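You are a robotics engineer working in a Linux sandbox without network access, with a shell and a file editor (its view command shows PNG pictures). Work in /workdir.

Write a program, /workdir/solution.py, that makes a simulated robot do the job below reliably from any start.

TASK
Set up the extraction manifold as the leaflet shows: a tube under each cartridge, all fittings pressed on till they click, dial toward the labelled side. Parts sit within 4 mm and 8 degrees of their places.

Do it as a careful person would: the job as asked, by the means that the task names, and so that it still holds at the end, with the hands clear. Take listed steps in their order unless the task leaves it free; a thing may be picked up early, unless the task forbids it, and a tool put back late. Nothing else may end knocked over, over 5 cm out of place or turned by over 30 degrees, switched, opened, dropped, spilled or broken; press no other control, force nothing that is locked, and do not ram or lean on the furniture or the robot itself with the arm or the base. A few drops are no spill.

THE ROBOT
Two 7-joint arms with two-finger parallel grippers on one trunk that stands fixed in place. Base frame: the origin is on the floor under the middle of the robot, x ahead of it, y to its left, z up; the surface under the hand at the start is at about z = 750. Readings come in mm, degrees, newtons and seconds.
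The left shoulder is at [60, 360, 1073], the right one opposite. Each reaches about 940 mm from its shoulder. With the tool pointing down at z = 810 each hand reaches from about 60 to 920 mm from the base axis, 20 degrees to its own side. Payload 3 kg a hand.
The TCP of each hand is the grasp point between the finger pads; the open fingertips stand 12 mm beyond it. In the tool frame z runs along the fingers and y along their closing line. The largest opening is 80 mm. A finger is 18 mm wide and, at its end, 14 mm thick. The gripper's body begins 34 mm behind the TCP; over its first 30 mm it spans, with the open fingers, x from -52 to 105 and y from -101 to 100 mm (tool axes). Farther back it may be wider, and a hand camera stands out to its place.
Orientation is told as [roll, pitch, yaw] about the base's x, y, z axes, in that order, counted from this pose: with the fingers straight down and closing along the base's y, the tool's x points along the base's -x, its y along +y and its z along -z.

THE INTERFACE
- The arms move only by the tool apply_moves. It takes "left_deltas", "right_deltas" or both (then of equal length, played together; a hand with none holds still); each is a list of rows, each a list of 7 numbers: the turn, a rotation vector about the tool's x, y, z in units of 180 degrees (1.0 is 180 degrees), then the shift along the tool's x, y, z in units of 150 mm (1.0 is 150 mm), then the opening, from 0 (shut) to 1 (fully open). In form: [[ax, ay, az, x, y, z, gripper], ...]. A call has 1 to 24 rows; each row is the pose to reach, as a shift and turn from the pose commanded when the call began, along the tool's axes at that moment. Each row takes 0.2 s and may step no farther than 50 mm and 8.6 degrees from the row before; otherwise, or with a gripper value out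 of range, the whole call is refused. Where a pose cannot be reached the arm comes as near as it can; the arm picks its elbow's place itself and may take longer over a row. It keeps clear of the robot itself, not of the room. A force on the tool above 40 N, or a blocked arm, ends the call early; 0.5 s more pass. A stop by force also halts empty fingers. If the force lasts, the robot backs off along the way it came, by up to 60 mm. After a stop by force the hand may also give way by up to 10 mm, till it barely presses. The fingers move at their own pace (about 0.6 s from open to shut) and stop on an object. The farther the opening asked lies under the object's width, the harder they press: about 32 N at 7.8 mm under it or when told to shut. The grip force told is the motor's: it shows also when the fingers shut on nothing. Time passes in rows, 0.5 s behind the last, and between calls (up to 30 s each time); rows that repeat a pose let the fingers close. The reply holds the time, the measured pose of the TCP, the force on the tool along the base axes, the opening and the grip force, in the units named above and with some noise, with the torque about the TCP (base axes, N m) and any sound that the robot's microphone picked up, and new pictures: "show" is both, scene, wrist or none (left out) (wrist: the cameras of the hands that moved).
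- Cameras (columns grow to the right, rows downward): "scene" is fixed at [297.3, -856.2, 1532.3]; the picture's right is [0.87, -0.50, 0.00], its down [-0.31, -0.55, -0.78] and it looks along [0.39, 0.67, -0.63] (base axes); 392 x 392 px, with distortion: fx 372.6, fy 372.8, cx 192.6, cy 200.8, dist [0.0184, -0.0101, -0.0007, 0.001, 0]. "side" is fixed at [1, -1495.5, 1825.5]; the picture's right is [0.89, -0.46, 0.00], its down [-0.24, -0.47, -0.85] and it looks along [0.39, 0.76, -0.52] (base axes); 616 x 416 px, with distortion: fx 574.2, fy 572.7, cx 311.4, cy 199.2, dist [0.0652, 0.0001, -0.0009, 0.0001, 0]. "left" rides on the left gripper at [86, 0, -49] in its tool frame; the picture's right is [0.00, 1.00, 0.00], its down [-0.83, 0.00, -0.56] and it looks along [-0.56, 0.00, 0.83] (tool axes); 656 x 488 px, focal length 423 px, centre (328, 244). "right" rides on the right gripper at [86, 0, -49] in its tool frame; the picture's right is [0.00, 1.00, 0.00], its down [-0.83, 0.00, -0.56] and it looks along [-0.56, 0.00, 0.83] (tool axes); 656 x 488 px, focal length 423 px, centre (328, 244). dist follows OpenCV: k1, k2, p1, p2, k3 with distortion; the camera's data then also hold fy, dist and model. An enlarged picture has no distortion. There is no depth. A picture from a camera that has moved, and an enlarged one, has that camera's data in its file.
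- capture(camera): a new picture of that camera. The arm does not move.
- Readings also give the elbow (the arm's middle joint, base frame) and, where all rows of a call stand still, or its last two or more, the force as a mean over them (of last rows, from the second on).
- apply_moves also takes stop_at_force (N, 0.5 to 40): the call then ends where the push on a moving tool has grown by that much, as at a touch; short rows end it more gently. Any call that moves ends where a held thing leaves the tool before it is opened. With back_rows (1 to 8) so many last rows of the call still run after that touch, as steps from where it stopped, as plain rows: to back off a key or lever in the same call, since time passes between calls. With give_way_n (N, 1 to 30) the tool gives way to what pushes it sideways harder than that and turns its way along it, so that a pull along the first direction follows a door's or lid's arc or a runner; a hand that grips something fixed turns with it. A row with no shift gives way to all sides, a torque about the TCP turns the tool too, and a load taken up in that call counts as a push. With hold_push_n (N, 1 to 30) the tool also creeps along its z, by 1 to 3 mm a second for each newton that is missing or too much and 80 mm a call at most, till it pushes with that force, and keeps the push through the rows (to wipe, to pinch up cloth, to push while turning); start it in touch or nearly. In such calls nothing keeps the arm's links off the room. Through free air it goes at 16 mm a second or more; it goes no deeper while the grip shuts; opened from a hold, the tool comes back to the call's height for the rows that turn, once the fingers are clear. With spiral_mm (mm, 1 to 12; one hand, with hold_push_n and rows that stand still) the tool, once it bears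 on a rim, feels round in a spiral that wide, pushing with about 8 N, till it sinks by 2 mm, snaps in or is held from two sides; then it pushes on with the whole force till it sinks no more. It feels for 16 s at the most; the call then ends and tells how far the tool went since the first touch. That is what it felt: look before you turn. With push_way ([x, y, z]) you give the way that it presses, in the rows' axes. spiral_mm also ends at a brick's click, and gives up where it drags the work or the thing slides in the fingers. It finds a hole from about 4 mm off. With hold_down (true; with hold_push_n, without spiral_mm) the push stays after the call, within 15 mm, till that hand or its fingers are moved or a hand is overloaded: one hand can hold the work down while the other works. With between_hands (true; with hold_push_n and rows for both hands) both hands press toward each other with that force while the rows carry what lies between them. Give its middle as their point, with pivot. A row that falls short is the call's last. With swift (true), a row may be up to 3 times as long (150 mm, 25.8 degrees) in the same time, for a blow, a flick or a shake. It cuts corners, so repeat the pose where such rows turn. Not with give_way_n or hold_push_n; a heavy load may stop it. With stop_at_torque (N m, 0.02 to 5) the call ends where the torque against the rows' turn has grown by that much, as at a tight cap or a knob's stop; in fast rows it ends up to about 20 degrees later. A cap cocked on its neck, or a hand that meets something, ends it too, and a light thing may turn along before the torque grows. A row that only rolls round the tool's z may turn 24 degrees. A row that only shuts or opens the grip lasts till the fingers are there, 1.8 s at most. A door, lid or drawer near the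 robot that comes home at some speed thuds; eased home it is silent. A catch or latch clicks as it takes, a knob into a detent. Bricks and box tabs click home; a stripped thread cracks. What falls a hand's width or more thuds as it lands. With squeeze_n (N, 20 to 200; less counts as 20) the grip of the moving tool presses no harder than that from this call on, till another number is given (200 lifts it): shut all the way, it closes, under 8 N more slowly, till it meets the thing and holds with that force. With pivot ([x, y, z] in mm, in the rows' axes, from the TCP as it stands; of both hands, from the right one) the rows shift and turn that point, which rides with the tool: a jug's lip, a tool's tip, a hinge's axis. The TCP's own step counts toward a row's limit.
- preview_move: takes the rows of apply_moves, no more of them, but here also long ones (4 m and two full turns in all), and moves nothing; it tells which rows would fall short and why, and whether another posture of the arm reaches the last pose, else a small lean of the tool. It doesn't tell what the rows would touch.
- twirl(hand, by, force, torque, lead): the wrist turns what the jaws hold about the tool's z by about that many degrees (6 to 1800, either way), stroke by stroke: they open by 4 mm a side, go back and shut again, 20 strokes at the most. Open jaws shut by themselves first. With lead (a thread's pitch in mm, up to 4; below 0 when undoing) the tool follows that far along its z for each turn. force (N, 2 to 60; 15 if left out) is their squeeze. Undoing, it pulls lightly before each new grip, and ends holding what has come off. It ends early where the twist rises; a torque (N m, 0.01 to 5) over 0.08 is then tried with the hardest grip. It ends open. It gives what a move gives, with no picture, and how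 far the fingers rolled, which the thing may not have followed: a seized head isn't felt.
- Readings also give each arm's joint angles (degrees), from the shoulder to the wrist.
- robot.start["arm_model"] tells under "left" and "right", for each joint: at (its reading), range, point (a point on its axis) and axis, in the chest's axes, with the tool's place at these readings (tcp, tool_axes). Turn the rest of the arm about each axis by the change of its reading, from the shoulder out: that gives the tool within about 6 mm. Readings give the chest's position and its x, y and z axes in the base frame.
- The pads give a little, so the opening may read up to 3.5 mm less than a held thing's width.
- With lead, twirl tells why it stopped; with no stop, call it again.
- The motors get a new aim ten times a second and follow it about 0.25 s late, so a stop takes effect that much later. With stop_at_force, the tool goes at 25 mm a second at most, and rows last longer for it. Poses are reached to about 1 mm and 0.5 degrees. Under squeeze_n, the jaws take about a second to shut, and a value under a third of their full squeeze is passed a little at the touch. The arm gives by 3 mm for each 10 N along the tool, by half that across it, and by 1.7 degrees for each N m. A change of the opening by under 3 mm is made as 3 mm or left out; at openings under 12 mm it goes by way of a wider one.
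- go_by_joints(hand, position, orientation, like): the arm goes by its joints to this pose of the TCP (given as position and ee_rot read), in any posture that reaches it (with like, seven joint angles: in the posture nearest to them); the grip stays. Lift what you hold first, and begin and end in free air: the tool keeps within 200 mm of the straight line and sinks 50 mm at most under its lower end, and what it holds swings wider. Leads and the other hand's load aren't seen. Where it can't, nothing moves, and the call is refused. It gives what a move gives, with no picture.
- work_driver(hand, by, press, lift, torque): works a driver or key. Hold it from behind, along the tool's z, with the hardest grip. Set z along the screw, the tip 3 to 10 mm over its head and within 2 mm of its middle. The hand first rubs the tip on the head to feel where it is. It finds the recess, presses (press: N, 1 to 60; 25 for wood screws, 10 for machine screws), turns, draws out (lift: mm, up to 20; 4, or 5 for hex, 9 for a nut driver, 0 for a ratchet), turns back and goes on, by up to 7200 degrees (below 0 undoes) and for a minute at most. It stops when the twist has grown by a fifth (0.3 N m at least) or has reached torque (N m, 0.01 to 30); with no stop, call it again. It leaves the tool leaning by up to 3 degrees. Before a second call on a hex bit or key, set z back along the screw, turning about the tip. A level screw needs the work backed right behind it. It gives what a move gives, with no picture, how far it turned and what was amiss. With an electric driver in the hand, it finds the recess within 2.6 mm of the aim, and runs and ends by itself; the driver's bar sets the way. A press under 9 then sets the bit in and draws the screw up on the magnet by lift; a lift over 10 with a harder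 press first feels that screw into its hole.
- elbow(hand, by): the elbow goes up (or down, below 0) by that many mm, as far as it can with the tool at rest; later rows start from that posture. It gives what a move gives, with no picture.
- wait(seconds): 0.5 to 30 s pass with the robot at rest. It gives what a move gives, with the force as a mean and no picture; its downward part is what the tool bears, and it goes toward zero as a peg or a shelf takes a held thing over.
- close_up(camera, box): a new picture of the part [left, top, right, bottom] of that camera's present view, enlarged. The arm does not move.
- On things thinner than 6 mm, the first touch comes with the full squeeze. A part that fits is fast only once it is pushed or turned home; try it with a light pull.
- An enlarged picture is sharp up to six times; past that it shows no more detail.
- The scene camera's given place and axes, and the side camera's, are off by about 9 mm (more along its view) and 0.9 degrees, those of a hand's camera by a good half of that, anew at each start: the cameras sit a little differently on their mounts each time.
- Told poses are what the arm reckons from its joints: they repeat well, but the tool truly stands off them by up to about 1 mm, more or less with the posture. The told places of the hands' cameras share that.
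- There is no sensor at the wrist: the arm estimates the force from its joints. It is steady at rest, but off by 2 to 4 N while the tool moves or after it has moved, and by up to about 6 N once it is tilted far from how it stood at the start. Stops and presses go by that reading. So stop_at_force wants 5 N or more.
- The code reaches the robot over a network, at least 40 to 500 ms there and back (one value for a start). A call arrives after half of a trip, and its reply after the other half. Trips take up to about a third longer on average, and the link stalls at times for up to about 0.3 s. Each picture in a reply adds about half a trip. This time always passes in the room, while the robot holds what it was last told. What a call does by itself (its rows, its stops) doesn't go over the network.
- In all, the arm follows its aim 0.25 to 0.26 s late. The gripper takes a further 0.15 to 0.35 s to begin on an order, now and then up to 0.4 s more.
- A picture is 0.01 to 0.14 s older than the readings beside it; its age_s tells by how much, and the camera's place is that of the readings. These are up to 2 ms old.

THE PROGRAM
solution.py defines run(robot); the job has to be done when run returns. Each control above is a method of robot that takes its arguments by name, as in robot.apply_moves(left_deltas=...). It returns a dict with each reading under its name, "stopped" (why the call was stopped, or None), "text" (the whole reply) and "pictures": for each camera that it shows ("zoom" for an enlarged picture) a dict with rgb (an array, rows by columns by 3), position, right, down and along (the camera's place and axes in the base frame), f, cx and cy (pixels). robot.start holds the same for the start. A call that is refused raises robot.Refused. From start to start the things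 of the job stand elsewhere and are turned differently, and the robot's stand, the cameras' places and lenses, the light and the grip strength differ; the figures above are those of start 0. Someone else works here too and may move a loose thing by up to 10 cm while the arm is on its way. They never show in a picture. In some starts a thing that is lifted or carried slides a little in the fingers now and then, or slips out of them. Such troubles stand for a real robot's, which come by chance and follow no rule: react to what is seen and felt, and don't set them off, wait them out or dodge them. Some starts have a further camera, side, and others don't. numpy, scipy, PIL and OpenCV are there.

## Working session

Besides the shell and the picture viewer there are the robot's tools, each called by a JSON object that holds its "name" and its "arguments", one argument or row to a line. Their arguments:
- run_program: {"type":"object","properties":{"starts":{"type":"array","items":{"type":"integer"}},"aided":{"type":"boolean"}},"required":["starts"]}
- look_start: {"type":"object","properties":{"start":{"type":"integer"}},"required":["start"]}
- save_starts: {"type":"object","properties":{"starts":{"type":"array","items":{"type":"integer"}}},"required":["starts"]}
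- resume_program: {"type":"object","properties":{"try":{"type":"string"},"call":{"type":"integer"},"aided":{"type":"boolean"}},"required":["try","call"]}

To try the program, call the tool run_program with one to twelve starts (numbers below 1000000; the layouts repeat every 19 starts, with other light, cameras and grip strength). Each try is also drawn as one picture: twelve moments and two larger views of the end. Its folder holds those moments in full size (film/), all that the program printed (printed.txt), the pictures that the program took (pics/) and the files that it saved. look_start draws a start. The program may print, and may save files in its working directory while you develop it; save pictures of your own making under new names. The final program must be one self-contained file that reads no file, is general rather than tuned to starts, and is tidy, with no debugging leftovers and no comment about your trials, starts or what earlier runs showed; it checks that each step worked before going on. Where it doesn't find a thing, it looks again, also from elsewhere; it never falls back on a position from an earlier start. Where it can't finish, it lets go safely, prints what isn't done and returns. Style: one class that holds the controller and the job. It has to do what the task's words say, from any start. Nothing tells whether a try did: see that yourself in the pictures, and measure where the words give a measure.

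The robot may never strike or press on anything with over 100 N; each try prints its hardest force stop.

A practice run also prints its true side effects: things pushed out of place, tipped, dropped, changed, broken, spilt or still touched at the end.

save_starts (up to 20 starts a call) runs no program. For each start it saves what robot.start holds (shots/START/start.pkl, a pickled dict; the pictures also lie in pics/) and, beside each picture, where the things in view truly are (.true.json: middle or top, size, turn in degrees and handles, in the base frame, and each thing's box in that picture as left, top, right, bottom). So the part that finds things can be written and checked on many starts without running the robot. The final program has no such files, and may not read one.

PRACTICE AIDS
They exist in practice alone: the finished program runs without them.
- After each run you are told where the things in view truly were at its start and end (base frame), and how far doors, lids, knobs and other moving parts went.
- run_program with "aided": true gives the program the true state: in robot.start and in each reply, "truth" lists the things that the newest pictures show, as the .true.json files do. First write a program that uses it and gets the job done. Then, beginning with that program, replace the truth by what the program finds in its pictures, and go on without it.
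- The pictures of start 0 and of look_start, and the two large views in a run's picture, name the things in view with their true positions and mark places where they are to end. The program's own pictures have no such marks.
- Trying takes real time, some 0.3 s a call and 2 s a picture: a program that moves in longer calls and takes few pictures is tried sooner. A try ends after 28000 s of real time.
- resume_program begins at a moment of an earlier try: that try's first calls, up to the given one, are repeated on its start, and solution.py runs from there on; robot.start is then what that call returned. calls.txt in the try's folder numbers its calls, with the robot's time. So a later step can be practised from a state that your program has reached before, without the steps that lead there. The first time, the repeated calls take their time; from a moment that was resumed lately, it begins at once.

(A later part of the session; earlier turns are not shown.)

View /workdir/v.png

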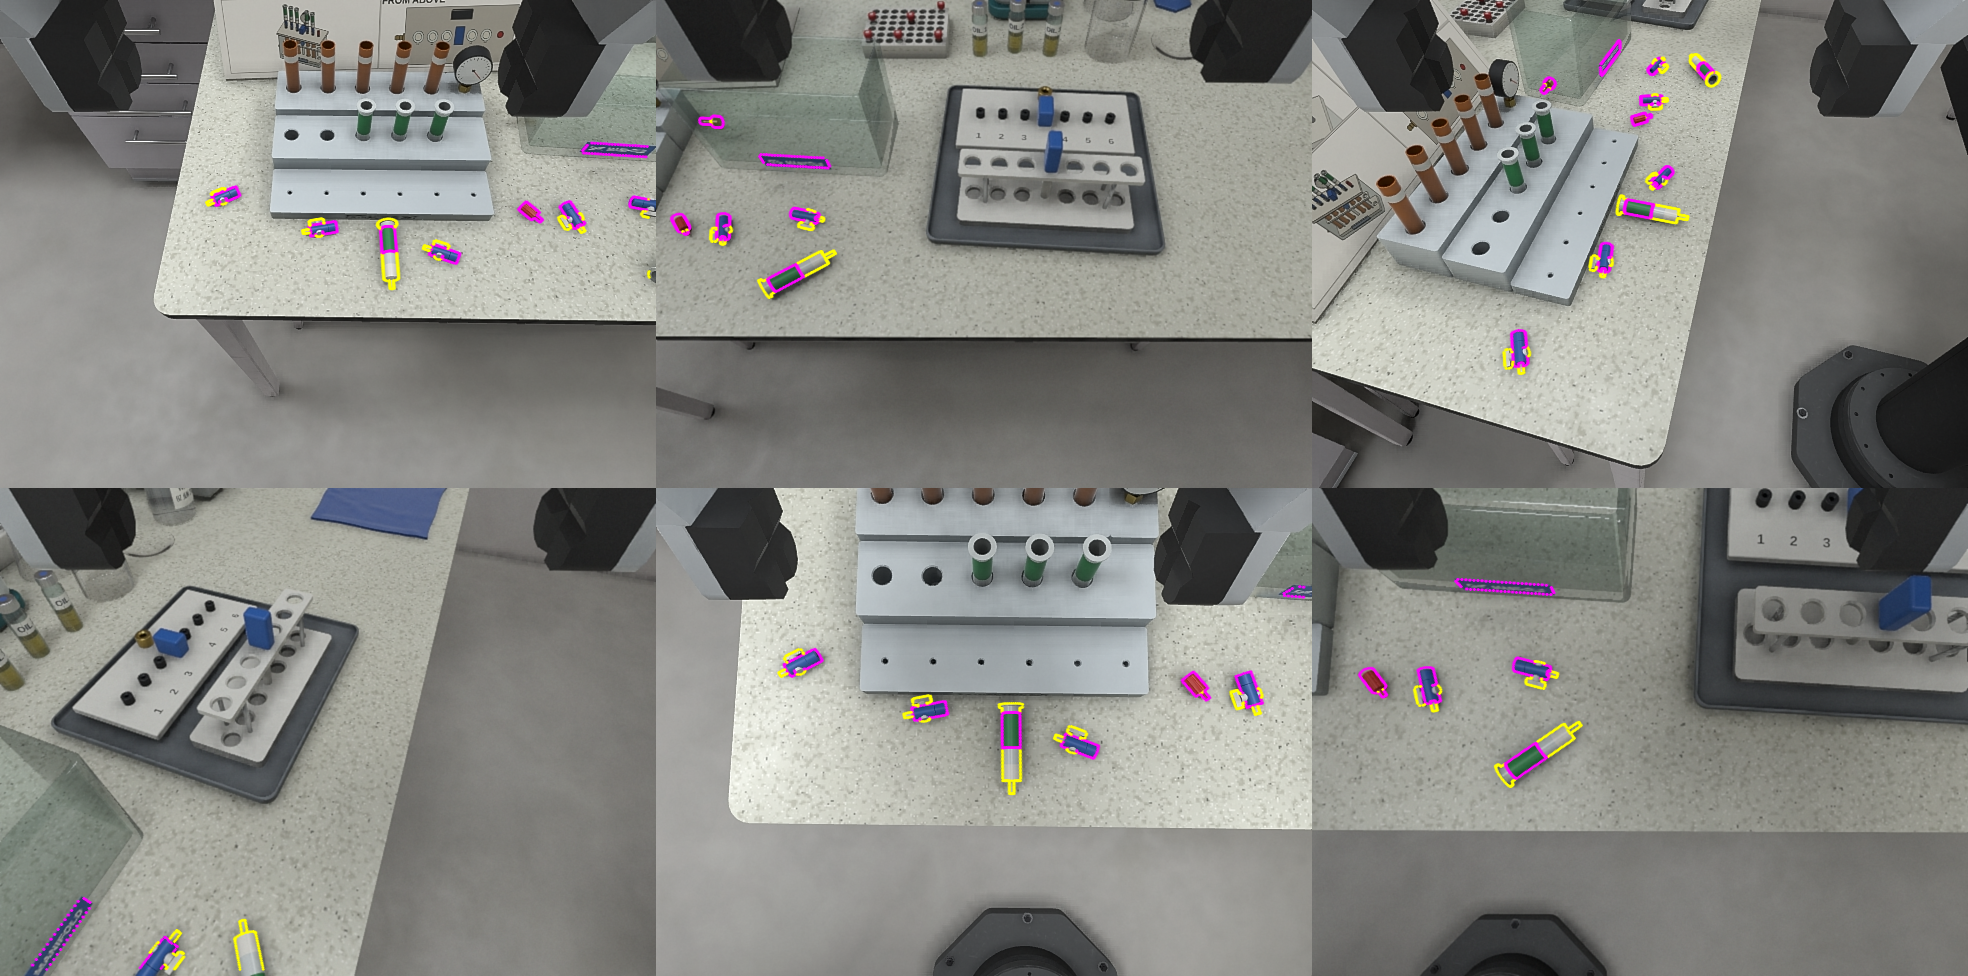

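```bash
cd /workdir && ls && ls src dev && wc -l src/*.py && cat src/a_shapes.py
```

```text
dev
ls_truth.py
m_side0.png
m_side1.png
mont.py
pics
runs
shots
solution.py
src
start0
t1.py
t10.py
t11.py
t2.py
t3.py
t4.py
t5.py
t6.py
t7.py
t8.py
t9.py
truth_all.txt
v.png
v0.png
v2.png
v3.png
v5.png
dev:
base.py
e1.py
e2.py
off.py
sv0.pkl
sv1.pkl
sv10.pkl
sv11.pkl
sv2.pkl
sv3.pkl
sv4.pkl
sv5.pkl
sv6.pkl
sv7.pkl
sv8.pkl
sv9.pkl
th0.pkl
vis.py
x_survey.py

src:
a_shapes.py
b_vision.py
c_arm.py
d_class.py
e_find.py
  207 src/a_shapes.py
  250 src/b_vision.py
   83 src/c_arm.py
  191 src/d_class.py
   77 src/e_find.py
  808 total
"""Sets up a solid-phase extraction manifold with two arms and their hand cameras.

Every thing is a few boxes and rods. These shapes are fitted to the edges in the
pictures, and they are the obstacles by which grips and ways are chosen. A part
that lies on the bench is first stood up in the rack and then taken from above.

Lengths are in mm, angles in degrees, poses are 4 x 4 matrices. A thing's own frame
has its origin at its foot or tip, z up, x to its back and y toward place 1.
"""
import functools
import itertools
from types import SimpleNamespace

import cv2
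import numpy as np
from scipy import ndimage
from scipy.optimize import least_squares
from scipy.spatial.transform import Rotation

BENCH = 750.0
HANDS = ('left', 'right')
PLACES = (81, 53, 25, -25, -53, -81)


# ---------------------------------------------------------------- poses

def frame(x=0.0, y=0.0, z=0.0, yaw=0.0, pitch=0.0, roll=0.0):
    pose = np.eye(4)
    if yaw or pitch or roll:
        pose[:3, :3] = Rotation.from_euler('ZYX', [yaw, pitch, roll], degrees=True).as_matrix()
    pose[:3, 3] = x, y, z
    return pose


def twist(step):
    """The pose made of a shift and a rotation vector."""
    pose = frame(*step[:3])
    pose[:3, :3] = Rotation.from_rotvec(step[3:6], degrees=True).as_matrix()
    return pose


def untwist(pose):
    return np.r_[pose[:3, 3], Rotation.from_matrix(pose[:3, :3]).as_rotvec(degrees=True)]


def gap(first, second):
    """The distance and the angle between two poses."""
    step = untwist(inv(first) @ second)
    return norm(step[:3]), norm(step[3:])


def carry(pose, points):
    return np.asarray(points) @ pose[:3, :3].T + pose[:3, 3]


def raised(pose, height):
    return frame(z=height) @ pose


def heading(vector):
    return np.degrees(np.arctan2(vector[1], vector[0]))


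def unit(vectors):
    return vectors / (norm(vectors, axis=-1, keepdims=True) + 1e-9)


inv, norm = np.linalg.inv, np.linalg.norm
DOWN = frame(pitch=180)
SIZE = np.array([656.0, 488.0])
CAMERA = frame(86, 0, -49, pitch=-34.27) @ frame(yaw=90)


# ---------------------------------------------------------------- shapes

# Blueness, greenness and darkness against the bench.
COLOURS = {'bench': (0, 0, 0), 'white': (0, 0, 0), 'grey': (0, 0, 0), 'glass': (0, 0, 0),
           'dark': (0, 0, -0.2), 'blue': (0.29, -0.05, -0.07), 'green': (0.07, 0.19, -0.1),
           'red': (-0.31, -0.165, -0.08), 'amber': (-0.28, -0.03, -0.1), 'brass': (-0.21, 0.05, -0.07)}
NAMES, TINTS = list(COLOURS), np.array(list(COLOURS.values()))


def box(colour, x, y, z, base=frame()):
    low, high = np.array([x, y, z], float).T
    return NAMES.index(colour), False, base @ frame(*(low + high) / 2), (high - low) / 2


def rod(colour, radius, z, base=frame()):
    return NAMES.index(colour), True, base @ frame(z=np.mean(z)), np.array([radius, radius, np.ptp(z) / 2])


def hole(colour, radius, x, y, z):
    return rod(colour, radius, (z - 1, z + 0.05), frame(x, y))


def moved(pose, shape):
    return [(colour, is_rod, pose @ place, half) for colour, is_rod, place, half in shape]


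RACK_SEATS = {'stopcock': [frame(0, 42 * k, 4) for k in range(6)],
              'cartridge': [frame(68, 42 * k, 4) for k in range(1, 6)],
              'tube': [frame(134.3, 42 * k, 4) for k in range(1, 6)],
              'gauge': [frame(134.3, 2, 34)]}
RACK_SEATS['plug'] = RACK_SEATS['stopcock']

# The first solid of a shape is the mark by which it is spotted.
SHAPES = {
    'stopcock': [rod('blue', 6, (8, 37)), rod('white', 2, (0, 8)), rod('white', 4.2, (-9, 7), frame(z=17, pitch=90)),
                 box('white', (-14, -9), (-2, 2), (9, 25))],
    'plug': [rod('red', 6, (8, 26)), rod('red', 2, (0, 8))],
    'cartridge': [rod('green', 7.75, (39, 69)), rod('white', 7.7, (11, 39)), rod('white', 7.7, (69, 75)),
                  rod('white', 10.5, (75, 76.5)), rod('white', 2, (0, 11))],
    'tube': [rod('amber', 8, (5, 79)), rod('white', 8, (79, 87)), rod('amber', 8, (87, 100)), rod('amber', 5, (0, 5))],
    'gauge': [rod('dark', 21, (-9, 9), frame(z=45, pitch=90)), rod('white', 18.5, (-9.1, -8), frame(z=45, pitch=90)),
              rod('brass', 7, (10, 17.5)), rod('brass', 4.5, (17.5, 25)), rod('brass', 4, (0, 10))],
    'carrier': [box('blue', (-12, 12), (-7, 7), (63, 102)), box('white', (-17, 17), (-95, 95), (59, 63)),
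                box('white', (-39.5, 39.5), (-97, 97), (5, 11)), *(hole('grey', 10, 0, y, 63) for y in PLACES)],
    'lid': [box('blue', (-16, 16), (-9, 9), (18, 42)), box('white', (-50, 50), (-108, 108), (9, 18)),
            box('white', (-41, 41), (-98, 98), (0, 9)), rod('brass', 8.8, (18, 31), frame(37)),
            *(rod('dark', 5.75, (18, 28), frame(y=y)) for y in PLACES)],
    'tank': [box('blue', (-47.7, -47.5), (-40, 40), (12, 30)),
             rod('brass', 6.8, (104.5, 111), frame(z=30, roll=-90)), rod('brass', 3.7, (111, 127), frame(z=30, roll=-90)),
             *(box('glass', x, (-105, 105), (0, 122)) for x in ((-47.5, -42.5), (42.5, 47.5))),
             *(box('glass', (-47.5, 47.5), y, (0, 122)) for y in ((-105, -100), (100, 105)))],
    'rack': [box('grey', (-27, 33), (-19.5, 231), (0, 13.2)), box('grey', (33, 98), (-19.5, 231), (0, 33.5)),
             box('grey', (98, 170), (-19.5, 231), (0, 44)),
             *(hole('dark', 2.8, *seat[:2, 3], 13.2) for seat in RACK_SEATS['stopcock']),
             *(hole('dark', 9, *seat[:2, 3], 33.5) for seat in RACK_SEATS['cartridge']),
             *(hole('dark', 9.5, *seat[:2, 3], 44) for seat in RACK_SEATS['tube'])],
}
SHAPES['filled rack'] = [rod(colour, 8, z, seat) for seat in RACK_SEATS['tube'] for colour, z in
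                         (('amber', (40, 79)), ('white', (79, 87)), ('amber', (87, 100)))] + SHAPES['rack']

# Behind the rack stand the leaflet and other people's things: the arms keep out of there.
KEEP_OUT = [box('glass', (0, 600), (-1500, 1500), (0, 700), frame(224, pitch=16))]


def hand_shape(opening):
    """The gripper and its camera in the tool frame; the pads come first."""
    fingers = [box(colour, (-x, x), sorted(side * (opening / 2 + np.array(y))), z)
               for colour, x, y, z in (('dark', 9, (0, 14), (-6.5, 12)), ('grey', 10, (3, 20), (-20, -6.5)),
                                       ('grey', 10.5, (9, 25), (-34, -20))) for side in (-1, 1)]
    return fingers + [box('white', (-20, 20), (-95, 95), (-42, -34)), box('white', (-28, 28), (-101, 101), (-95, -42)),
                      box('white', (-52, -28), (-18, 18), (-83, -49)), box('dark', (-11, 11), (-11, 11), (-20, 1), CAMERA)]


def stack(shape):
    colour, is_rod, pose, half = map(np.array, zip(*shape))
    return SimpleNamespace(colour=colour, is_rod=is_rod, turn=pose[:, :3, :3], middle=pose[:, :3, 3], half=half)


def some(solids, chosen):
    return SimpleNamespace(**{key: values[chosen] for key, values in vars(solids).items()})


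def skin(shape, step):
    """Points all over the surface of a shape."""
    points = []
    for _, is_rod, pose, half in shape:
        grid = np.array(list(itertools.product(*(np.linspace(-h, h, int(np.ceil(2 * h / step)) + 1) for h in half))))
        grid = grid[(np.abs(grid) > half - 1e-6).any(1)]
        if is_rod:
            grid[:, :2] *= np.minimum(1, half[0] / (norm(grid[:, :2], axis=1, keepdims=True) + 1e-9))
        points.append(carry(pose, grid))
    return np.vstack(points)


@functools.lru_cache(maxsize=None)
def hand_balls(opening):
    """Balls (x, y, z, radius) that cover the hand; the pads may come a little nearer to things."""
    shape = hand_shape(opening)
    layers = ((skin(shape[:2], 5), -2), (skin(shape[2:], 7.5), 0), (np.array([[0, 0, -125], [0, 0, -165]]), 52))
    return np.vstack([np.c_[points, np.full(len(points), radius)] for points, radius in layers])


def room_around(balls, solids, most):
    """The least distance from the balls to the solids and the bench, told up to `most`."""
    room = min(most, (balls[:, 2] - balls[:, 3]).min() - BENCH)
    extent = np.einsum('mij,mj->mi', np.abs(solids.turn), solids.half) + most
    low, high = (balls[:, :3] - balls[:, 3:]).min(0), (balls[:, :3] + balls[:, 3:]).max(0)
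    for k in np.flatnonzero(((solids.middle + extent > low) & (solids.middle - extent < high)).all(1)):
        local = (balls[:, :3] - solids.middle[k]) @ solids.turn[k]
        beyond = np.abs(local) - solids.half[k]
        if solids.is_rod[k]:
            beyond = np.c_[np.hypot(local[:, 0], local[:, 1]) - solids.half[k, 0], beyond[:, 2]]
        outside = np.maximum(beyond, 0)
        distance = np.sqrt(np.einsum('ni,ni->n', outside, outside))
        room = min(room, (np.where(distance > 0, distance, -1) - balls[:, 3]).min())
    return room


def cast(solids, eye, points):
    """For the rays from the eye through the points: the first solid met and how far off it is."""
    origin = np.einsum('mji,mj->mi', solids.turn, eye - solids.middle)
    way = (unit(points - eye) @ solids.turn).transpose(2, 1, 0) + 1e-12
    (ox, oy, _), (hx, _, _) = origin.T, solids.half.T
    ends = [(side * solids.half - origin).T[:, None] / way for side in (-1, 1)]
    near, far = np.minimum(*ends), np.maximum(*ends)
    a, b = way[0] ** 2 + way[1] ** 2, ox * way[0] + oy * way[1]
    square = b * b - a * (ox ** 2 + oy ** 2 - hx ** 2)
    root = np.sign(square) * np.sqrt(np.abs(square))
    enter = np.maximum(near[2], np.where(solids.is_rod, (-b - root) / a, np.maximum(near[0], near[1])))
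    leave = np.minimum(far[2], np.where(solids.is_rod, (-b + root) / a, np.minimum(far[0], far[1])))
    depth = np.where((enter < leave) & (enter > 0) & (solids.colour != NAMES.index('glass')), enter, np.inf)
    return np.where(depth.min(1) < np.inf, depth.argmin(1), -1), depth.min(1)
```

```bash
cd /workdir && cat src/b_vision.py
```

```text
# ---------------------------------------------------------------- pictures

def project(view, points):
    local = (points - view.pose[:3, 3]) @ view.pose[:3, :3]
    return local[..., :2] / np.maximum(local[..., 2:], 1) * view.focal + view.centre


def at_height(view, pixels, z):
    """Where the rays through the pixels meet the level z."""
    flat = (np.asarray(pixels, float) - view.centre) / view.focal
    rays = np.concatenate([flat, np.ones_like(flat[..., :1])], -1) @ view.pose[:3, :3].T
    return view.pose[:3, 3] + rays * (z - view.pose[2, 3]) / rays[..., 2:]


def inside(view, pixels, margin=3):
    return ((pixels > margin) & (pixels < np.array(view.rgb.shape[1::-1]) - 1 - margin)).all(-1)


def sample(image, pixels):
    return cv2.remap(image, pixels.astype(np.float32), None, cv2.INTER_LINEAR, borderMode=cv2.BORDER_REPLICATE)


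def tints(rgb, white):
    """Blueness, greenness and brightness of each pixel, free of the camera's cast and exposure."""
    image = cv2.GaussianBlur(rgb.astype(np.float32), (0, 0), 0.7) / np.float32(white)
    red, green, blue = cv2.split(image / np.percentile(image[::4, ::4], 70))
    total = red + green + blue + 0.15
    return cv2.merge([(blue - red) / total, (green - (red + blue) / 2) / total, 0.15 * np.log(total / 3.15)])


def speckle_matches(views, search, step):
    """Pixels of the same bench speckles in each pair of views."""
    half, size = int(14 / step), int(700 / step)
    corner = np.mean([at_height(view, view.centre, BENCH) for view in views], 0) - [350, 350, 0]
    grid = corner + step * np.dstack([*np.indices((size, size)), np.zeros((size, size))])
    maps = []
    for view in views:
        pixels = project(view, grid)
        fingers = (pixels[..., 1] > 360) & (np.abs(pixels[..., 0] - view.centre[0]) > 140)
        grey = np.log(sample(view.rgb, pixels).astype(np.float32).mean(2) + 5)
        detail = cv2.GaussianBlur(grey, (0, 0), 0.9 / step) - cv2.GaussianBlur(grey, (0, 0), 3.5 / step)
        seen = cv2.erode((inside(view, pixels) & ~fingers).astype(np.uint8), np.ones((2 * half + 7,) * 2))
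        maps.append((np.clip(detail, -0.08, 0.08), seen))
    matches, wide = [], half + search
    for (first, (one, seen)), (second, (other, also_seen)) in itertools.combinations(zip(views, maps), 2):
        pairs = []
        for i, j in itertools.product(range(wide, size - wide - 1, 2 * half), repeat=2):
            patch = one[i - half:i + half + 1, j - half:j + half + 1]
            if not (seen[i, j] and also_seen[i, j]) or np.mean(np.abs(patch) > 0.079) > 0.08:
                continue
            score = cv2.matchTemplate(other[i - wide:i + wide + 1, j - wide:j + wide + 1], patch, cv2.TM_CCOEFF_NORMED)
            k, m = np.unravel_index(score.argmax(), score.shape)
            if score[k, m] > 0.55 and 0 < min(k, m) and max(k, m) < 2 * search:
                shift = [k + summit(*score[k - 1:k + 2, m]) - search, m + summit(*score[k, m - 1:m + 2]) - search, 0]
                pairs.append([project(first, grid[i, j]), project(second, grid[i, j] + step * np.array(shift))])
        if len(pairs) > 4:
            matches.append((first, second, np.array(pairs)))
    return matches


def summit(before, peak, after):
    return np.clip((after - before) / (2 * (2 * peak - before - after) + 1e-9), -0.5, 0.5)


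def pad_edges(views, mount):
    """Points on the straight edges of the open pads (tool frame), and the pixels and pixel normals that they show at."""
    marks = np.array([[(6.75, y, 11.3), (0.61, 0, 0.79)] for y in np.arange(43, 48.5)]
                     + [[(9, 49, z), (0.55, 0.84, 0)] for z in range(-3, 9, 2)])
    points, outward = np.vstack([marks, marks * [1, -1, 1]]).transpose(1, 0, 2)
    steady = SimpleNamespace(pose=CAMERA @ mount, focal=views[0].focal, centre=views[0].centre,
                             tints=np.mean([view.tints for view in views], 0))
    change, seen = np.tile(-TINTS[NAMES.index('dark')], (len(points), 1)), points
    for reach in (3, 1):
        shifts, clear, _ = edge_shifts(steady, seen, outward, change, reach)
        seen = seen + shifts[:, None] * outward
    pixels = project(steady, seen)
    kept = (clear > 0.15) & inside(views[0], pixels, 5)
    return points[kept], pixels[kept], unit(project(steady, seen + outward) - pixels)[kept]


def camera_mount(views):
    """How the camera truly sits on its hand: all views must agree on the bench's speckles and on the pads."""
    def misses(error):
        for view in views:
            view.pose = view.told @ twist(error)
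        apart = [at_height(first, pairs[:, 0], BENCH) - at_height(second, pairs[:, 1], BENCH)
                 for first, second, pairs in matches]
        on_hand = SimpleNamespace(pose=CAMERA @ twist(error), focal=views[0].focal, centre=views[0].centre)
        beside = np.repeat(((project(on_hand, points) - pixels) * normals).sum(1), 40)
        return np.concatenate([each[:, :2].ravel() for each in apart] + [beside, error / [10, 10, 10, 1, 1, 1]])

    error, (points, pixels, normals) = np.zeros(6), (np.zeros((0, size)) for size in (3, 2, 2))
    for search, step in ((26, 1.0), (5, 0.7)):
        matches = speckle_matches(views, search, step)
        error = least_squares(misses, error, loss='soft_l1', f_scale=0.5).x
        points, pixels, normals = pad_edges(views, twist(error))
        error = least_squares(misses, error, loss='soft_l1', f_scale=0.7).x
        misses(error)
    return twist(error)


@functools.lru_cache(maxsize=None)
def edge_points(kind):
    """Rows of point, direction, rod radius and solid along all the edges that a shape can show."""
    rows = []
    for index, (colour, is_rod, pose, half) in enumerate(SHAPES[kind]):
        if NAMES[colour] == 'glass':
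            continue
        step, marks = max(1.0, half.max() / 12), []
        for axis in (2,) if is_rod else range(3):
            along = np.eye(3)[axis]
            count = int(2 * (half[axis] - 0.7) / step)
            spots = (np.arange(count) - (count - 1) / 2) * step
            if is_rod:
                marks += [(spot * along, along, side * half[0]) for spot in spots for side in (-1, 1)]
            else:
                corners = [half * np.roll([0, a, b], axis) for a, b in itertools.product((-1, 1), repeat=2)]
                marks += [(corner + spot * along, along, 0) for spot in spots for corner in corners]
        if is_rod:
            for angle in np.linspace(0, 2 * np.pi, int(np.clip(4 * half[0], 12, 40)), endpoint=False):
                marks += [(half * [np.cos(angle), np.sin(angle), side], [-np.sin(angle), np.cos(angle), 0], 0)
                          for side in (-1, 1)]
        rows += [[*carry(pose, point), *pose[:3, :3] @ way, radius, index] for point, way, radius in marks]
    return np.array(rows)


def outline(kind, pose, view, others):
    """The edges that the thing shows in the view: points, their normals, and the change of tint across them."""
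    eye, rows = view.pose[:3, 3], edge_points(kind)
    points, way, radius, own = carry(pose, rows[:, :3]), rows[:, 3:6] @ pose[:3, :3].T, rows[:, 6:7], rows[:, 7]
    toward = eye - points - way * ((eye - points) * way).sum(1, keepdims=True)
    lean = np.clip(radius / (norm(toward, axis=1, keepdims=True) + 1e-9), -1, 1)
    points = points + radius * (lean * unit(toward) + np.sqrt(1 - lean ** 2) * np.cross(way, unit(toward)))
    shown = inside(view, project(view, points), 6) & (np.abs((unit(points - eye) * way).sum(1)) < 0.98)
    points, way, own = points[shown], way[shown], own[shown]
    normals = unit(np.cross(way, points - eye))
    solids = stack(moved(pose, SHAPES[kind]) + others)
    (before, near), (after, far) = (cast(solids, eye, points + side * 0.35 * normals) for side in (-1, 1))
    colours = np.append(solids.colour, NAMES.index('bench'))
    behind = np.where(before == own, far, near) - norm(points - eye, axis=1)
    kept = ((before == own) != (after == own)) & (behind > -2) & ((colours[before] != colours[after]) | (behind > 4))
    return points[kept], normals[kept], (TINTS[colours[after]] - TINTS[colours[before]])[kept]


def edge_shifts(view, points, normals, change, reach):
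    """How far along its normal each edge truly lies, how clear it is there, and its pixel's size."""
    pixel = norm(points - view.pose[:3, 3], axis=1) / view.focal
    step = np.maximum(reach / 8, 0.6 * pixel)
    shifts = np.arange(-12, 13) * step[:, None]
    profile = sample(view.tints, project(view, points[:, None] + shifts[..., None] * normals[:, None]))
    slope = 3.76 * ndimage.gaussian_filter1d(profile, 1.5, axis=1, order=1, mode='nearest')
    size = (change ** 2).sum(1, keepdims=True)
    clear = np.where(size > 0, np.einsum('nkc,nc->nk', slope, change) / (size + 1e-9), np.abs(slope[..., 2]) / 0.04)
    away = shifts / np.maximum(reach, 1.5 * pixel)[:, None]
    rank = np.where(np.abs(away) <= 1, clear * (1 - 0.4 * away ** 2), -9)
    row, best = np.arange(len(points)), rank.argmax(1)
    before, peak, after = (clear[row, best + k] for k in (-1, 0, 1))
    return shifts[row, best] + step * summit(before, peak, after), np.clip(peak, 0, 1) * (peak >= np.maximum(before, after)), pixel


def in_the_way(kind, pose, view, others):
    """Those other solids that may hide the thing or lie behind it."""
    if not others:
        return []
    eye, solids, points = view.pose[:3, 3], stack(others), carry(pose, edge_points(kind)[::5, :3])
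    rays = unit(points - eye)
    spread = norm(np.cross(rays[:, None], solids.middle - eye), axis=2).min(0)
    return list(itertools.compress(others, spread < norm(solids.half, axis=1) + 10))


def fit(kind, pose, views, others, slack, reaches=(4, 2, 1, 0.6), axes=None):
    """Moves the shape onto its edges in the views; gives its pose and the share of edges that it met.

    `slack` is how far it may shift along and turn about `axes` (the base's, at its mark, if left out).
    """
    if axes is None:
        axes = frame(*(pose @ SHAPES[kind][0][2])[:3, 3])
    hiding = [in_the_way(kind, pose, view, view.hand + others) for view in views]
    first, step, stiff = inv(axes) @ pose, np.zeros(6), np.diag(1 / np.maximum(slack, 1e-4) ** 2)
    for reach in reaches:
        found = []
        for view, solids in zip(views, hiding):
            points, normals, change = outline(kind, pose, view, solids)
            if len(points):
                found.append((points, normals, change.any(1), *edge_shifts(view, points, normals, change, reach)))
        if sum(len(each[0]) for each in found) < 15:
            return pose, 0.0
        points, normals, coloured, shifts, clear, pixel = map(np.concatenate, zip(*found))
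        points, normals = carry(inv(axes), points) - step[:3], normals @ axes[:3, :3]
        lever, worth = np.c_[normals, np.radians(np.cross(points, normals))], np.where(coloured, 1, 0.3)
        weight = worth * np.minimum(clear / 0.4, 1) ** 2 / (0.12 + 0.5 * pixel) ** 2 * min(1, 60 / worth.sum())
        scale, change = np.maximum(reach / 3, 0.7 * pixel), np.zeros(6)
        for wider in (3, 1.5, 1, 1):
            robust = weight / (1 + ((shifts - lever @ change) / (wider * scale)) ** 2) ** 2
            change = np.linalg.solve(lever.T * robust @ lever + stiff, lever.T * robust @ shifts - stiff @ step)
        step += change
        pose = axes @ twist(step) @ first
    met = np.minimum(clear / 0.3, 1) * np.exp(-((shifts - lever @ change) / np.maximum(reach / 2.5 + 0.3, 1.3 * pixel)) ** 2)
    return pose, float(met @ worth / (worth.sum() + 8))


def best_fit(kind, poses, *how):
    return max((fit(kind, pose, *how) for pose in poses), key=lambda each: each[1])


def spots(view, colour):
    """The middles of the patches of a colour, and of their halves, with their areas in pixels."""
    hues = 0.85 * np.float32(TINTS[:, :2])
    nearest = (view.tints[..., :2] @ hues.T - (hues ** 2).sum(1) / 2).argmax(2)
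    mask = view.tints[..., 2] < -0.12 if colour == 'dark' else nearest == NAMES.index(colour)
    mask = cv2.morphologyEx(mask.astype(np.uint8), cv2.MORPH_OPEN, np.ones((2, 2)))
    labels, count = ndimage.label(cv2.morphologyEx(mask, cv2.MORPH_CLOSE, np.ones((3, 3))))
    for pixels in ndimage.value_indices(labels, ignore_value=0).values():
        pixels = np.array(pixels[::-1], float).T
        if len(pixels) >= 25:
            offsets = pixels - pixels.mean(0)
            side = offsets @ np.linalg.eigh(offsets.T @ offsets)[1][:, 1] > 0
            yield from ((part.mean(0), len(part)) for part in (pixels, pixels[side], pixels[~side]))


def mark_area(kind, pose, view):
    """How many pixels the thing's mark would fill."""
    _, is_rod, place, half = SHAPES[kind][0]
    sight = carry(inv(pose @ place), view.pose[:3, 3])
    facing = np.abs(unit(sight))
    if is_rod:
        area = np.pi * half[0] ** 2 * facing[2] + 4 * half[0] * half[2] * norm(facing[:2])
    else:
        area = 4 * facing @ (half.prod() / half)
    return area * (view.focal / norm(sight)) ** 2


@functools.lru_cache(maxsize=None)
def core_points(kind):
    """Points inside a shape's solids, and the tints that they should show."""
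    shape = [solid for solid in SHAPES[kind] if NAMES[solid[0]] != 'glass']
    points = [carry(pose, np.outer((-0.75, -0.25, 0.25, 0.75), half * (half == half.max()) * ((0, 0, 1) if is_rod else 1)))
              for _, is_rod, pose, half in shape]
    return np.vstack(points), np.repeat(TINTS[[solid[0] for solid in shape]], 4, 0)


def likeness(kind, pose, view):
    """A quick measure, up to 1, of how well the colours in the view suit the thing at that pose."""
    points, wanted = core_points(kind)
    pixels = project(view, carry(pose, points))
    apart = norm(sample(view.tints, pixels[None])[0] - wanted, axis=1)
    worth = np.where(wanted.any(1), 1, 0.3)
    return (np.maximum(0, 1 - apart / 0.22) * inside(view, pixels)) @ worth / worth.sum()
```

```bash
cd /workdir && cat src/c_arm.py src/d_class.py
```

```text
# ---------------------------------------------------------------- arms

def chain(arm, joints):
    """The joints' places and axes and the tool's pose, for many postures at once."""
    pose, places, axes = np.tile(arm.chest, (len(joints), 1, 1)), [], []
    for point, axis, angle in zip(arm.point, arm.axis, np.radians(joints - arm.at).T):
        places.append(pose[:, :3, :3] @ point + pose[:, :3, 3])
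        axes.append(pose[:, :3, :3] @ axis)
        turn = np.tile(np.eye(4), (len(joints), 1, 1))
        turn[:, :3, :3] = Rotation.from_rotvec(np.outer(angle, axis)).as_matrix()
        turn[:, :3, 3] = point - turn[:, :3, :3] @ point
        pose = pose @ turn
    return np.stack(places, 1), np.stack(axes, 1), pose @ arm.tool


EASY_POSTURE = np.array([0, 10, 0, 110, 0, 65, -45])
STRAIN = np.array([0.1, 0.1, 1.5, 0.1, 0.4, 0.4, 0.1]) / 90 ** 2


def strain(arm, joints):
    """How awkward postures are: far from the easy one, or near a joint's end."""
    squeezed = np.maximum(0, 1 - np.minimum(joints - arm.low, arm.high - joints) / 12)
    return (joints - EASY_POSTURE) ** 2 @ STRAIN + (squeezed ** 2).sum(-1)


def postures(arm, tools, start=None):
    """Joint angles for many tool poses and whether they reach them: easy ones, or those nearest to `start`."""
    if start is None:
        side = np.sign(arm.axis[0][2])
        bearing = heading((tools[:, :3, 3] - carry(arm.chest, arm.point[0])).T)
        roll = side * (bearing - heading(tools[:, :3, 1].T) + 90)
        joints = np.tile(EASY_POSTURE, (len(tools), 1)).astype(float)
        joints[:, 0], joints[:, 6] = side * bearing, (roll + 225) % 360 - 225
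    else:
        joints = np.array(start, float)
    for count in range(32 if start is None else 8):
        joints = np.clip(joints, arm.low, arm.high)
        places, axes, now = chain(arm, joints)
        turn = Rotation.from_matrix(tools[:, :3, :3] @ now[:, :3, :3].transpose(0, 2, 1)).as_rotvec()
        error = np.c_[(tools[:, :3, 3] - now[:, :3, 3]) / 300, turn]
        levers = np.concatenate([np.cross(axes, now[:, None, :3, 3] - places) / 300, axes], 2)
        ease = np.zeros_like(joints)
        if start is None and count < 26:
            ease = np.radians(np.stack([strain(arm, joints - k) - strain(arm, joints + k) for k in np.eye(7)], 1) * 500)
            ease = np.clip(ease, -0.1, 0.1)
        miss = (error - np.einsum('nji,nj->ni', levers, ease))[..., None]
        step = ease + (levers @ np.linalg.solve(levers.transpose(0, 2, 1) @ levers + 0.002 * np.eye(6), miss))[..., 0]
        last, joints = joints, joints + np.degrees(step / np.maximum(1, np.abs(step).max(1, keepdims=True) / 0.35))
    return last, norm(error, axis=1) < 0.005


def arm_balls(places):
    """Balls that cover the wrist and the forearm."""
    forearm = [[*(places[5] + (places[3] - places[5]) * share), 65] for share in (0, 0.2, 0.45, 0.7, 1)]
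    return np.array(forearm + [[*places[6], 56]])


def glide(start, end, shift, turn):
    """Poses on the straight way from start to end, slower toward both ends."""
    distance, angle = gap(start, end)
    count = int(np.ceil(1.5 * max(distance / shift, angle / turn, 0.01)))
    shares = np.arange(1, count + 1) / count
    return [blend(start, end, share) for share in shares ** 2 * (3 - 2 * shares)]


def blend(start, end, share):
    return start @ twist(untwist(inv(start) @ end) * share)


def looking(eye, target, yaw=None):
    """The tool pose at which its camera looks from the eye at the target."""
    sight = np.subtract(target, eye)
    yaw = heading(sight) if yaw is None else yaw
    ahead = sight @ frame(yaw=yaw)[:3, 0]
    return frame(*eye, yaw, np.degrees(np.arctan2(-sight[2], ahead)) - 55.73) @ DOWN @ frame(*-CAMERA[:3, 3])


def room_at(tool, places, body, solids, most):
    """The room round an arm: `body` covers its hand in the tool frame, `places` are its joints'."""
    return min(room_around(np.c_[carry(tool, body[:, :3]), body[:, 3]], solids, most),
               room_around(arm_balls(places), solids, most))


# ---------------------------------------------------------------- the job

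# Where the cameras look from and at, left hand and right hand together.
OVERVIEWS = ((((380, 150, 1170), (600, 150)), ((380, -420, 1170), (620, -420))),
             (((520, 400, 1110), (590, 130)), ((520, -190, 1110), (600, -450))),
             (((560, 110, 1130), (600, 110)), ((560, -310, 1130), (600, -310))),
             (((520, -60, 1110), (590, 160)), ((500, -600, 1110), (590, -330))),
             (((400, 90, 1000), (540, 90)), ((390, -280, 1000), (560, -280))))
PARKING = {'left': frame(330, 480, 1100) @ DOWN, 'right': frame(330, -520, 1100) @ DOWN}

NEEDED = {'tube': 5, 'cartridge': 5, 'stopcock': 5, 'plug': 1, 'gauge': 1}
STANDING = {'rack': [frame(z=BENCH, yaw=yaw) for yaw in range(-30, 31, 3)],
            'tank': [frame(z=BENCH, yaw=yaw) for yaw in range(-45, 46, 9)],
            'lid': [frame(z=BENCH + 4, yaw=yaw) for yaw in range(0, 360, 6)],
            'carrier': [frame(z=BENCH + 4, yaw=yaw) for yaw in range(-90, 90, 6)]}
LYING = {'stopcock': [frame(z=6, pitch=90) @ frame(yaw=spin) for spin in (107, -107)],
         'cartridge': [frame(z=7.25, pitch=87.55)], 'plug': [frame(z=6, pitch=90)], 'tube': [frame(z=8, pitch=90)],
         'gauge': [frame(z=9, pitch=90) @ frame(yaw=spin) for spin in (0, 180)]}

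# How far a fit may shift a thing (x, y, z) and turn it (about x, y, z), and the shares of its edges that it must meet.
UPRIGHT = np.array([20, 20, 0.3, 0.1, 0.1, 10])
SEATED = np.array([2, 2, 0.5, 2, 2, 20])
LOOSE = np.array([10, 10, 1, 3, 3, 20])
SEEN, SURE = 0.4, 0.55


def kind_of(name):
    return name.rstrip(' 0123456789')


class ManifoldJob:
    """Drives the robot, keeps track of where things are, and builds up the manifold."""

    def __init__(self, robot):
        self.robot, self.state = robot, robot.start
        self.arms = {hand: self.read_arm(robot.start['arm_model'][hand]) for hand in HANDS}
        self.opening = dict.fromkeys(HANDS, 80.0)
        self.mount = dict.fromkeys(HANDS, frame())
        self.white = {}
        self.things = {}  # name: (what holds it, its pose there)

    # ---- what is where

    def read_arm(self, model):
        chest, tool = frame(*self.state['chest position']), frame(*model['tcp'])
        chest[:3, :3], tool[:3, :3] = (Rotation.from_matrix(np.transpose(axes)).as_matrix()
                                       for axes in (self.state['chest axes'], model['tool_axes']))
        low, high = np.transpose(model['range']) + [[4], [-4]]
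        low[3] = 45  # an elbow any straighter gains no reach
        return SimpleNamespace(chest=chest, tool=tool, point=np.array(model['point']), axis=unit(np.array(model['axis'])),
                               at=np.array(model['at']), low=low, high=high)

    def joints(self, hand):
        return np.array(self.state[hand + '_joint angles'], float)

    def pose(self, name):
        if name is None:
            return frame()
        if name in HANDS:
            return frame(*self.state[name + '_position'], *self.state[name + '_ee_rot'][::-1]) @ DOWN
        holder, pose = self.things[name]
        return self.pose(holder) @ pose

    def note(self, name, pose, holder=None):
        self.things[name] = holder, inv(self.pose(holder)) @ pose

    def held_by(self, holder):
        return [name for name, (other, _) in self.things.items() if other == holder]

    def shapes(self, without=()):
        return [solid for name in self.things if name not in without
                for solid in moved(self.pose(name), SHAPES[kind_of(name)])]

    def obstacles(self, without=()):
        keep_out = moved(self.pose('rack') if 'rack' in self.things else frame(500, z=BENCH), KEEP_OUT)
        return stack(self.shapes(without) + keep_out)

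    # ---- moving

    def play(self, paths, **options):
        """Takes each hand through its tool poses; tells why it stopped, if it did."""
        starts = {hand: self.pose(hand) for hand in paths}
        length = max(map(len, paths.values()))
        for first in range(0, length, 24):
            rows = {}
            for hand, path in paths.items():
                part = [path[min(k, len(path) - 1)] for k in range(first, min(first + 24, length))]
                steps = [untwist(inv(starts[hand]) @ pose) for pose in part]
                rows[hand + '_deltas'] = [np.r_[step[3:] / 180, step[:3] / 150, self.opening[hand] / 80].tolist()
                                          for step in steps]
                starts[hand] = part[-1]
            self.state = self.robot.apply_moves(**rows, **options)
            if self.state['stopped']:
                break
        return self.state['stopped']

    def move(self, hand, goal, pace=30, **options):
        return self.play({hand: glide(self.pose(hand), goal, pace, 6)}, **options)

    def set_jaws(self, hand, opening):
        self.opening[hand] = opening
        self.play({hand: [self.pose(hand)]})
        return self.state[hand + '_opening']

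    def swing(self, hand, goal, posture):
        """Goes to the goal by the joints, which also sets the arm's posture."""
        yaw, pitch, roll = Rotation.from_matrix((goal @ DOWN)[:3, :3]).as_euler('ZYX', degrees=True)
        self.state = self.robot.go_by_joints(hand=hand, position=goal[:3, 3].tolist(),
                                             orientation=[roll, pitch, yaw], like=posture.tolist())
        return self.state['stopped']

    def body(self, hand):
        """Balls that cover the hand and what it holds, in the tool frame."""
        loads = [skin(moved(self.things[name][1], SHAPES[kind_of(name)]), 12) for name in self.held_by(hand)]
        opening = max(self.opening[hand], self.state[hand + '_opening'])
        return np.vstack([hand_balls(round(opening))] + [np.c_[load, np.zeros(len(load))] for load in loads])

    def overhead(self, hand, tool, posture, height):
        """The tool pose taken up to a height, drawn toward the shoulder as far as the reach asks, and its posture."""
        arm = self.arms[hand]
        inward = unit(carry(arm.chest, arm.point[0])[:2] - tool[:2, 3])
        tools = np.array([frame(*inward * pull, max(0, height - tool[2, 3])) @ tool
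                          for pull in (0, 15, 30, 50, 80, 120, -40, -80)])
        joints, reached = postures(arm, tools, [posture] * len(tools))
        return tools[reached.argmax()], joints[reached.argmax()]

    def way(self, hand, start, goal, posture):
        """Tool poses and postures that lead from over the start to over the goal, as low as is clear of all things."""
        body, solids = self.body(hand), self.obstacles(self.held_by(hand))
        for height in np.arange(min(start[2, 3], goal[2, 3]), 1230, 25):
            up, first = self.overhead(hand, start, self.joints(hand), height)
            over, last = self.overhead(hand, goal, posture, height)
            length = gap(up, over)[0] + 2.5 * np.abs(last - first).max()
            places, _, tools = chain(self.arms[hand], np.linspace(first, last, int(length / 25) + 2))
            if all(room_at(tool, at, body, solids, 18) >= 18 for tool, at in zip(tools, places)):
                break
        return up, over, first, last

    def travel(self, hand, goal, lift=0):
        """Goes straight up by `lift`, then over everything to the goal."""
        arm, now = self.arms[hand], self.pose(hand)
        (posture,), _ = postures(arm, goal[None])
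        start = raised(now, lift)
        up, over, first, last = self.way(hand, start, goal, posture)
        rise = (glide(now, start, 30, 6) if lift else []) + glide(start, up, 60, 12) + [up]
        if abs(last[2] - first[2]) < 25 and abs(last[4] - first[4]) < 35:
            rows = int(max(gap(up, over)[0] / 55, np.abs(last - first).max() / 11)) + 1
            shares = np.arange(1, rows + 1) / rows
            across = list(chain(arm, first + np.outer(shares ** 2 * (3 - 2 * shares), last - first))[2][:-1])
            stop = self.play({hand: rise + across + [over, over] + glide(over, goal, 45, 12)}, swift=True)
        else:
            stop = (self.play({hand: rise}, swift=True) or self.swing(hand, over, last)
                    or self.move(hand, goal, 45))
        if not stop and np.any(np.greater(gap(self.pose(hand), goal), (8, 3))):
            stop = self.move(hand, raised(self.pose(hand), 50)) or self.swing(hand, over, last) or self.move(hand, goal)
        if stop:
            raise RuntimeError(f'the {hand} arm was stopped on its way: {stop}')

    def park(self, hand):
        if gap(self.pose(hand), PARKING[hand])[0] > 20:
            self.travel(hand, PARKING[hand])

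    # ---- seeing

    def look(self, hand, points=None):
        """A picture from the hand's camera; with points, enlarged to the part that holds them."""
        if points is None:
            picture = self.robot.capture(camera=hand)['pictures'][hand]
        else:
            whole = SimpleNamespace(pose=self.pose(hand) @ CAMERA @ self.mount[hand], focal=422.9, centre=SIZE / 2)
            pixels = np.clip(project(whole, points), 0, SIZE)
            half = SIZE / 2 * np.clip(((np.ptp(pixels, axis=0) + 44) / SIZE).max(), 1 / 6, 1)
            middle = np.clip((pixels.min(0) + pixels.max(0)) / 2, half, SIZE - half)
            picture = self.robot.close_up(camera=hand, box=np.r_[middle - half, middle + half].tolist())['pictures']['zoom']
        told = frame(*picture['position'])
        told[:3, :3] = Rotation.from_matrix(np.c_[picture['right'], picture['down'], picture['along']]).as_matrix()
        rgb = np.ascontiguousarray(picture['rgb'])
        white = self.white.setdefault(hand, np.median(rgb.reshape(-1, 3), 0) + 1)
        return SimpleNamespace(rgb=rgb, tints=tints(rgb, white), told=told, pose=told @ self.mount[hand],
                               focal=picture['f'], centre=np.array([picture['cx'], picture['cy']]) - 0.5,
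                               hand=moved(self.pose(hand), hand_shape(self.state[hand + '_opening'])))

    def overview(self):
        """Both hands go round the bench; gives each one's views."""
        views = {hand: [] for hand in HANDS}
        for stations in OVERVIEWS:
            self.play({hand: glide(self.pose(hand), looking(eye, (*target, BENCH)), 90, 20)
                       for hand, (eye, target) in zip(HANDS, stations)}, swift=True)
            for hand in HANDS:
                views[hand].append(self.look(hand))
        return views
```

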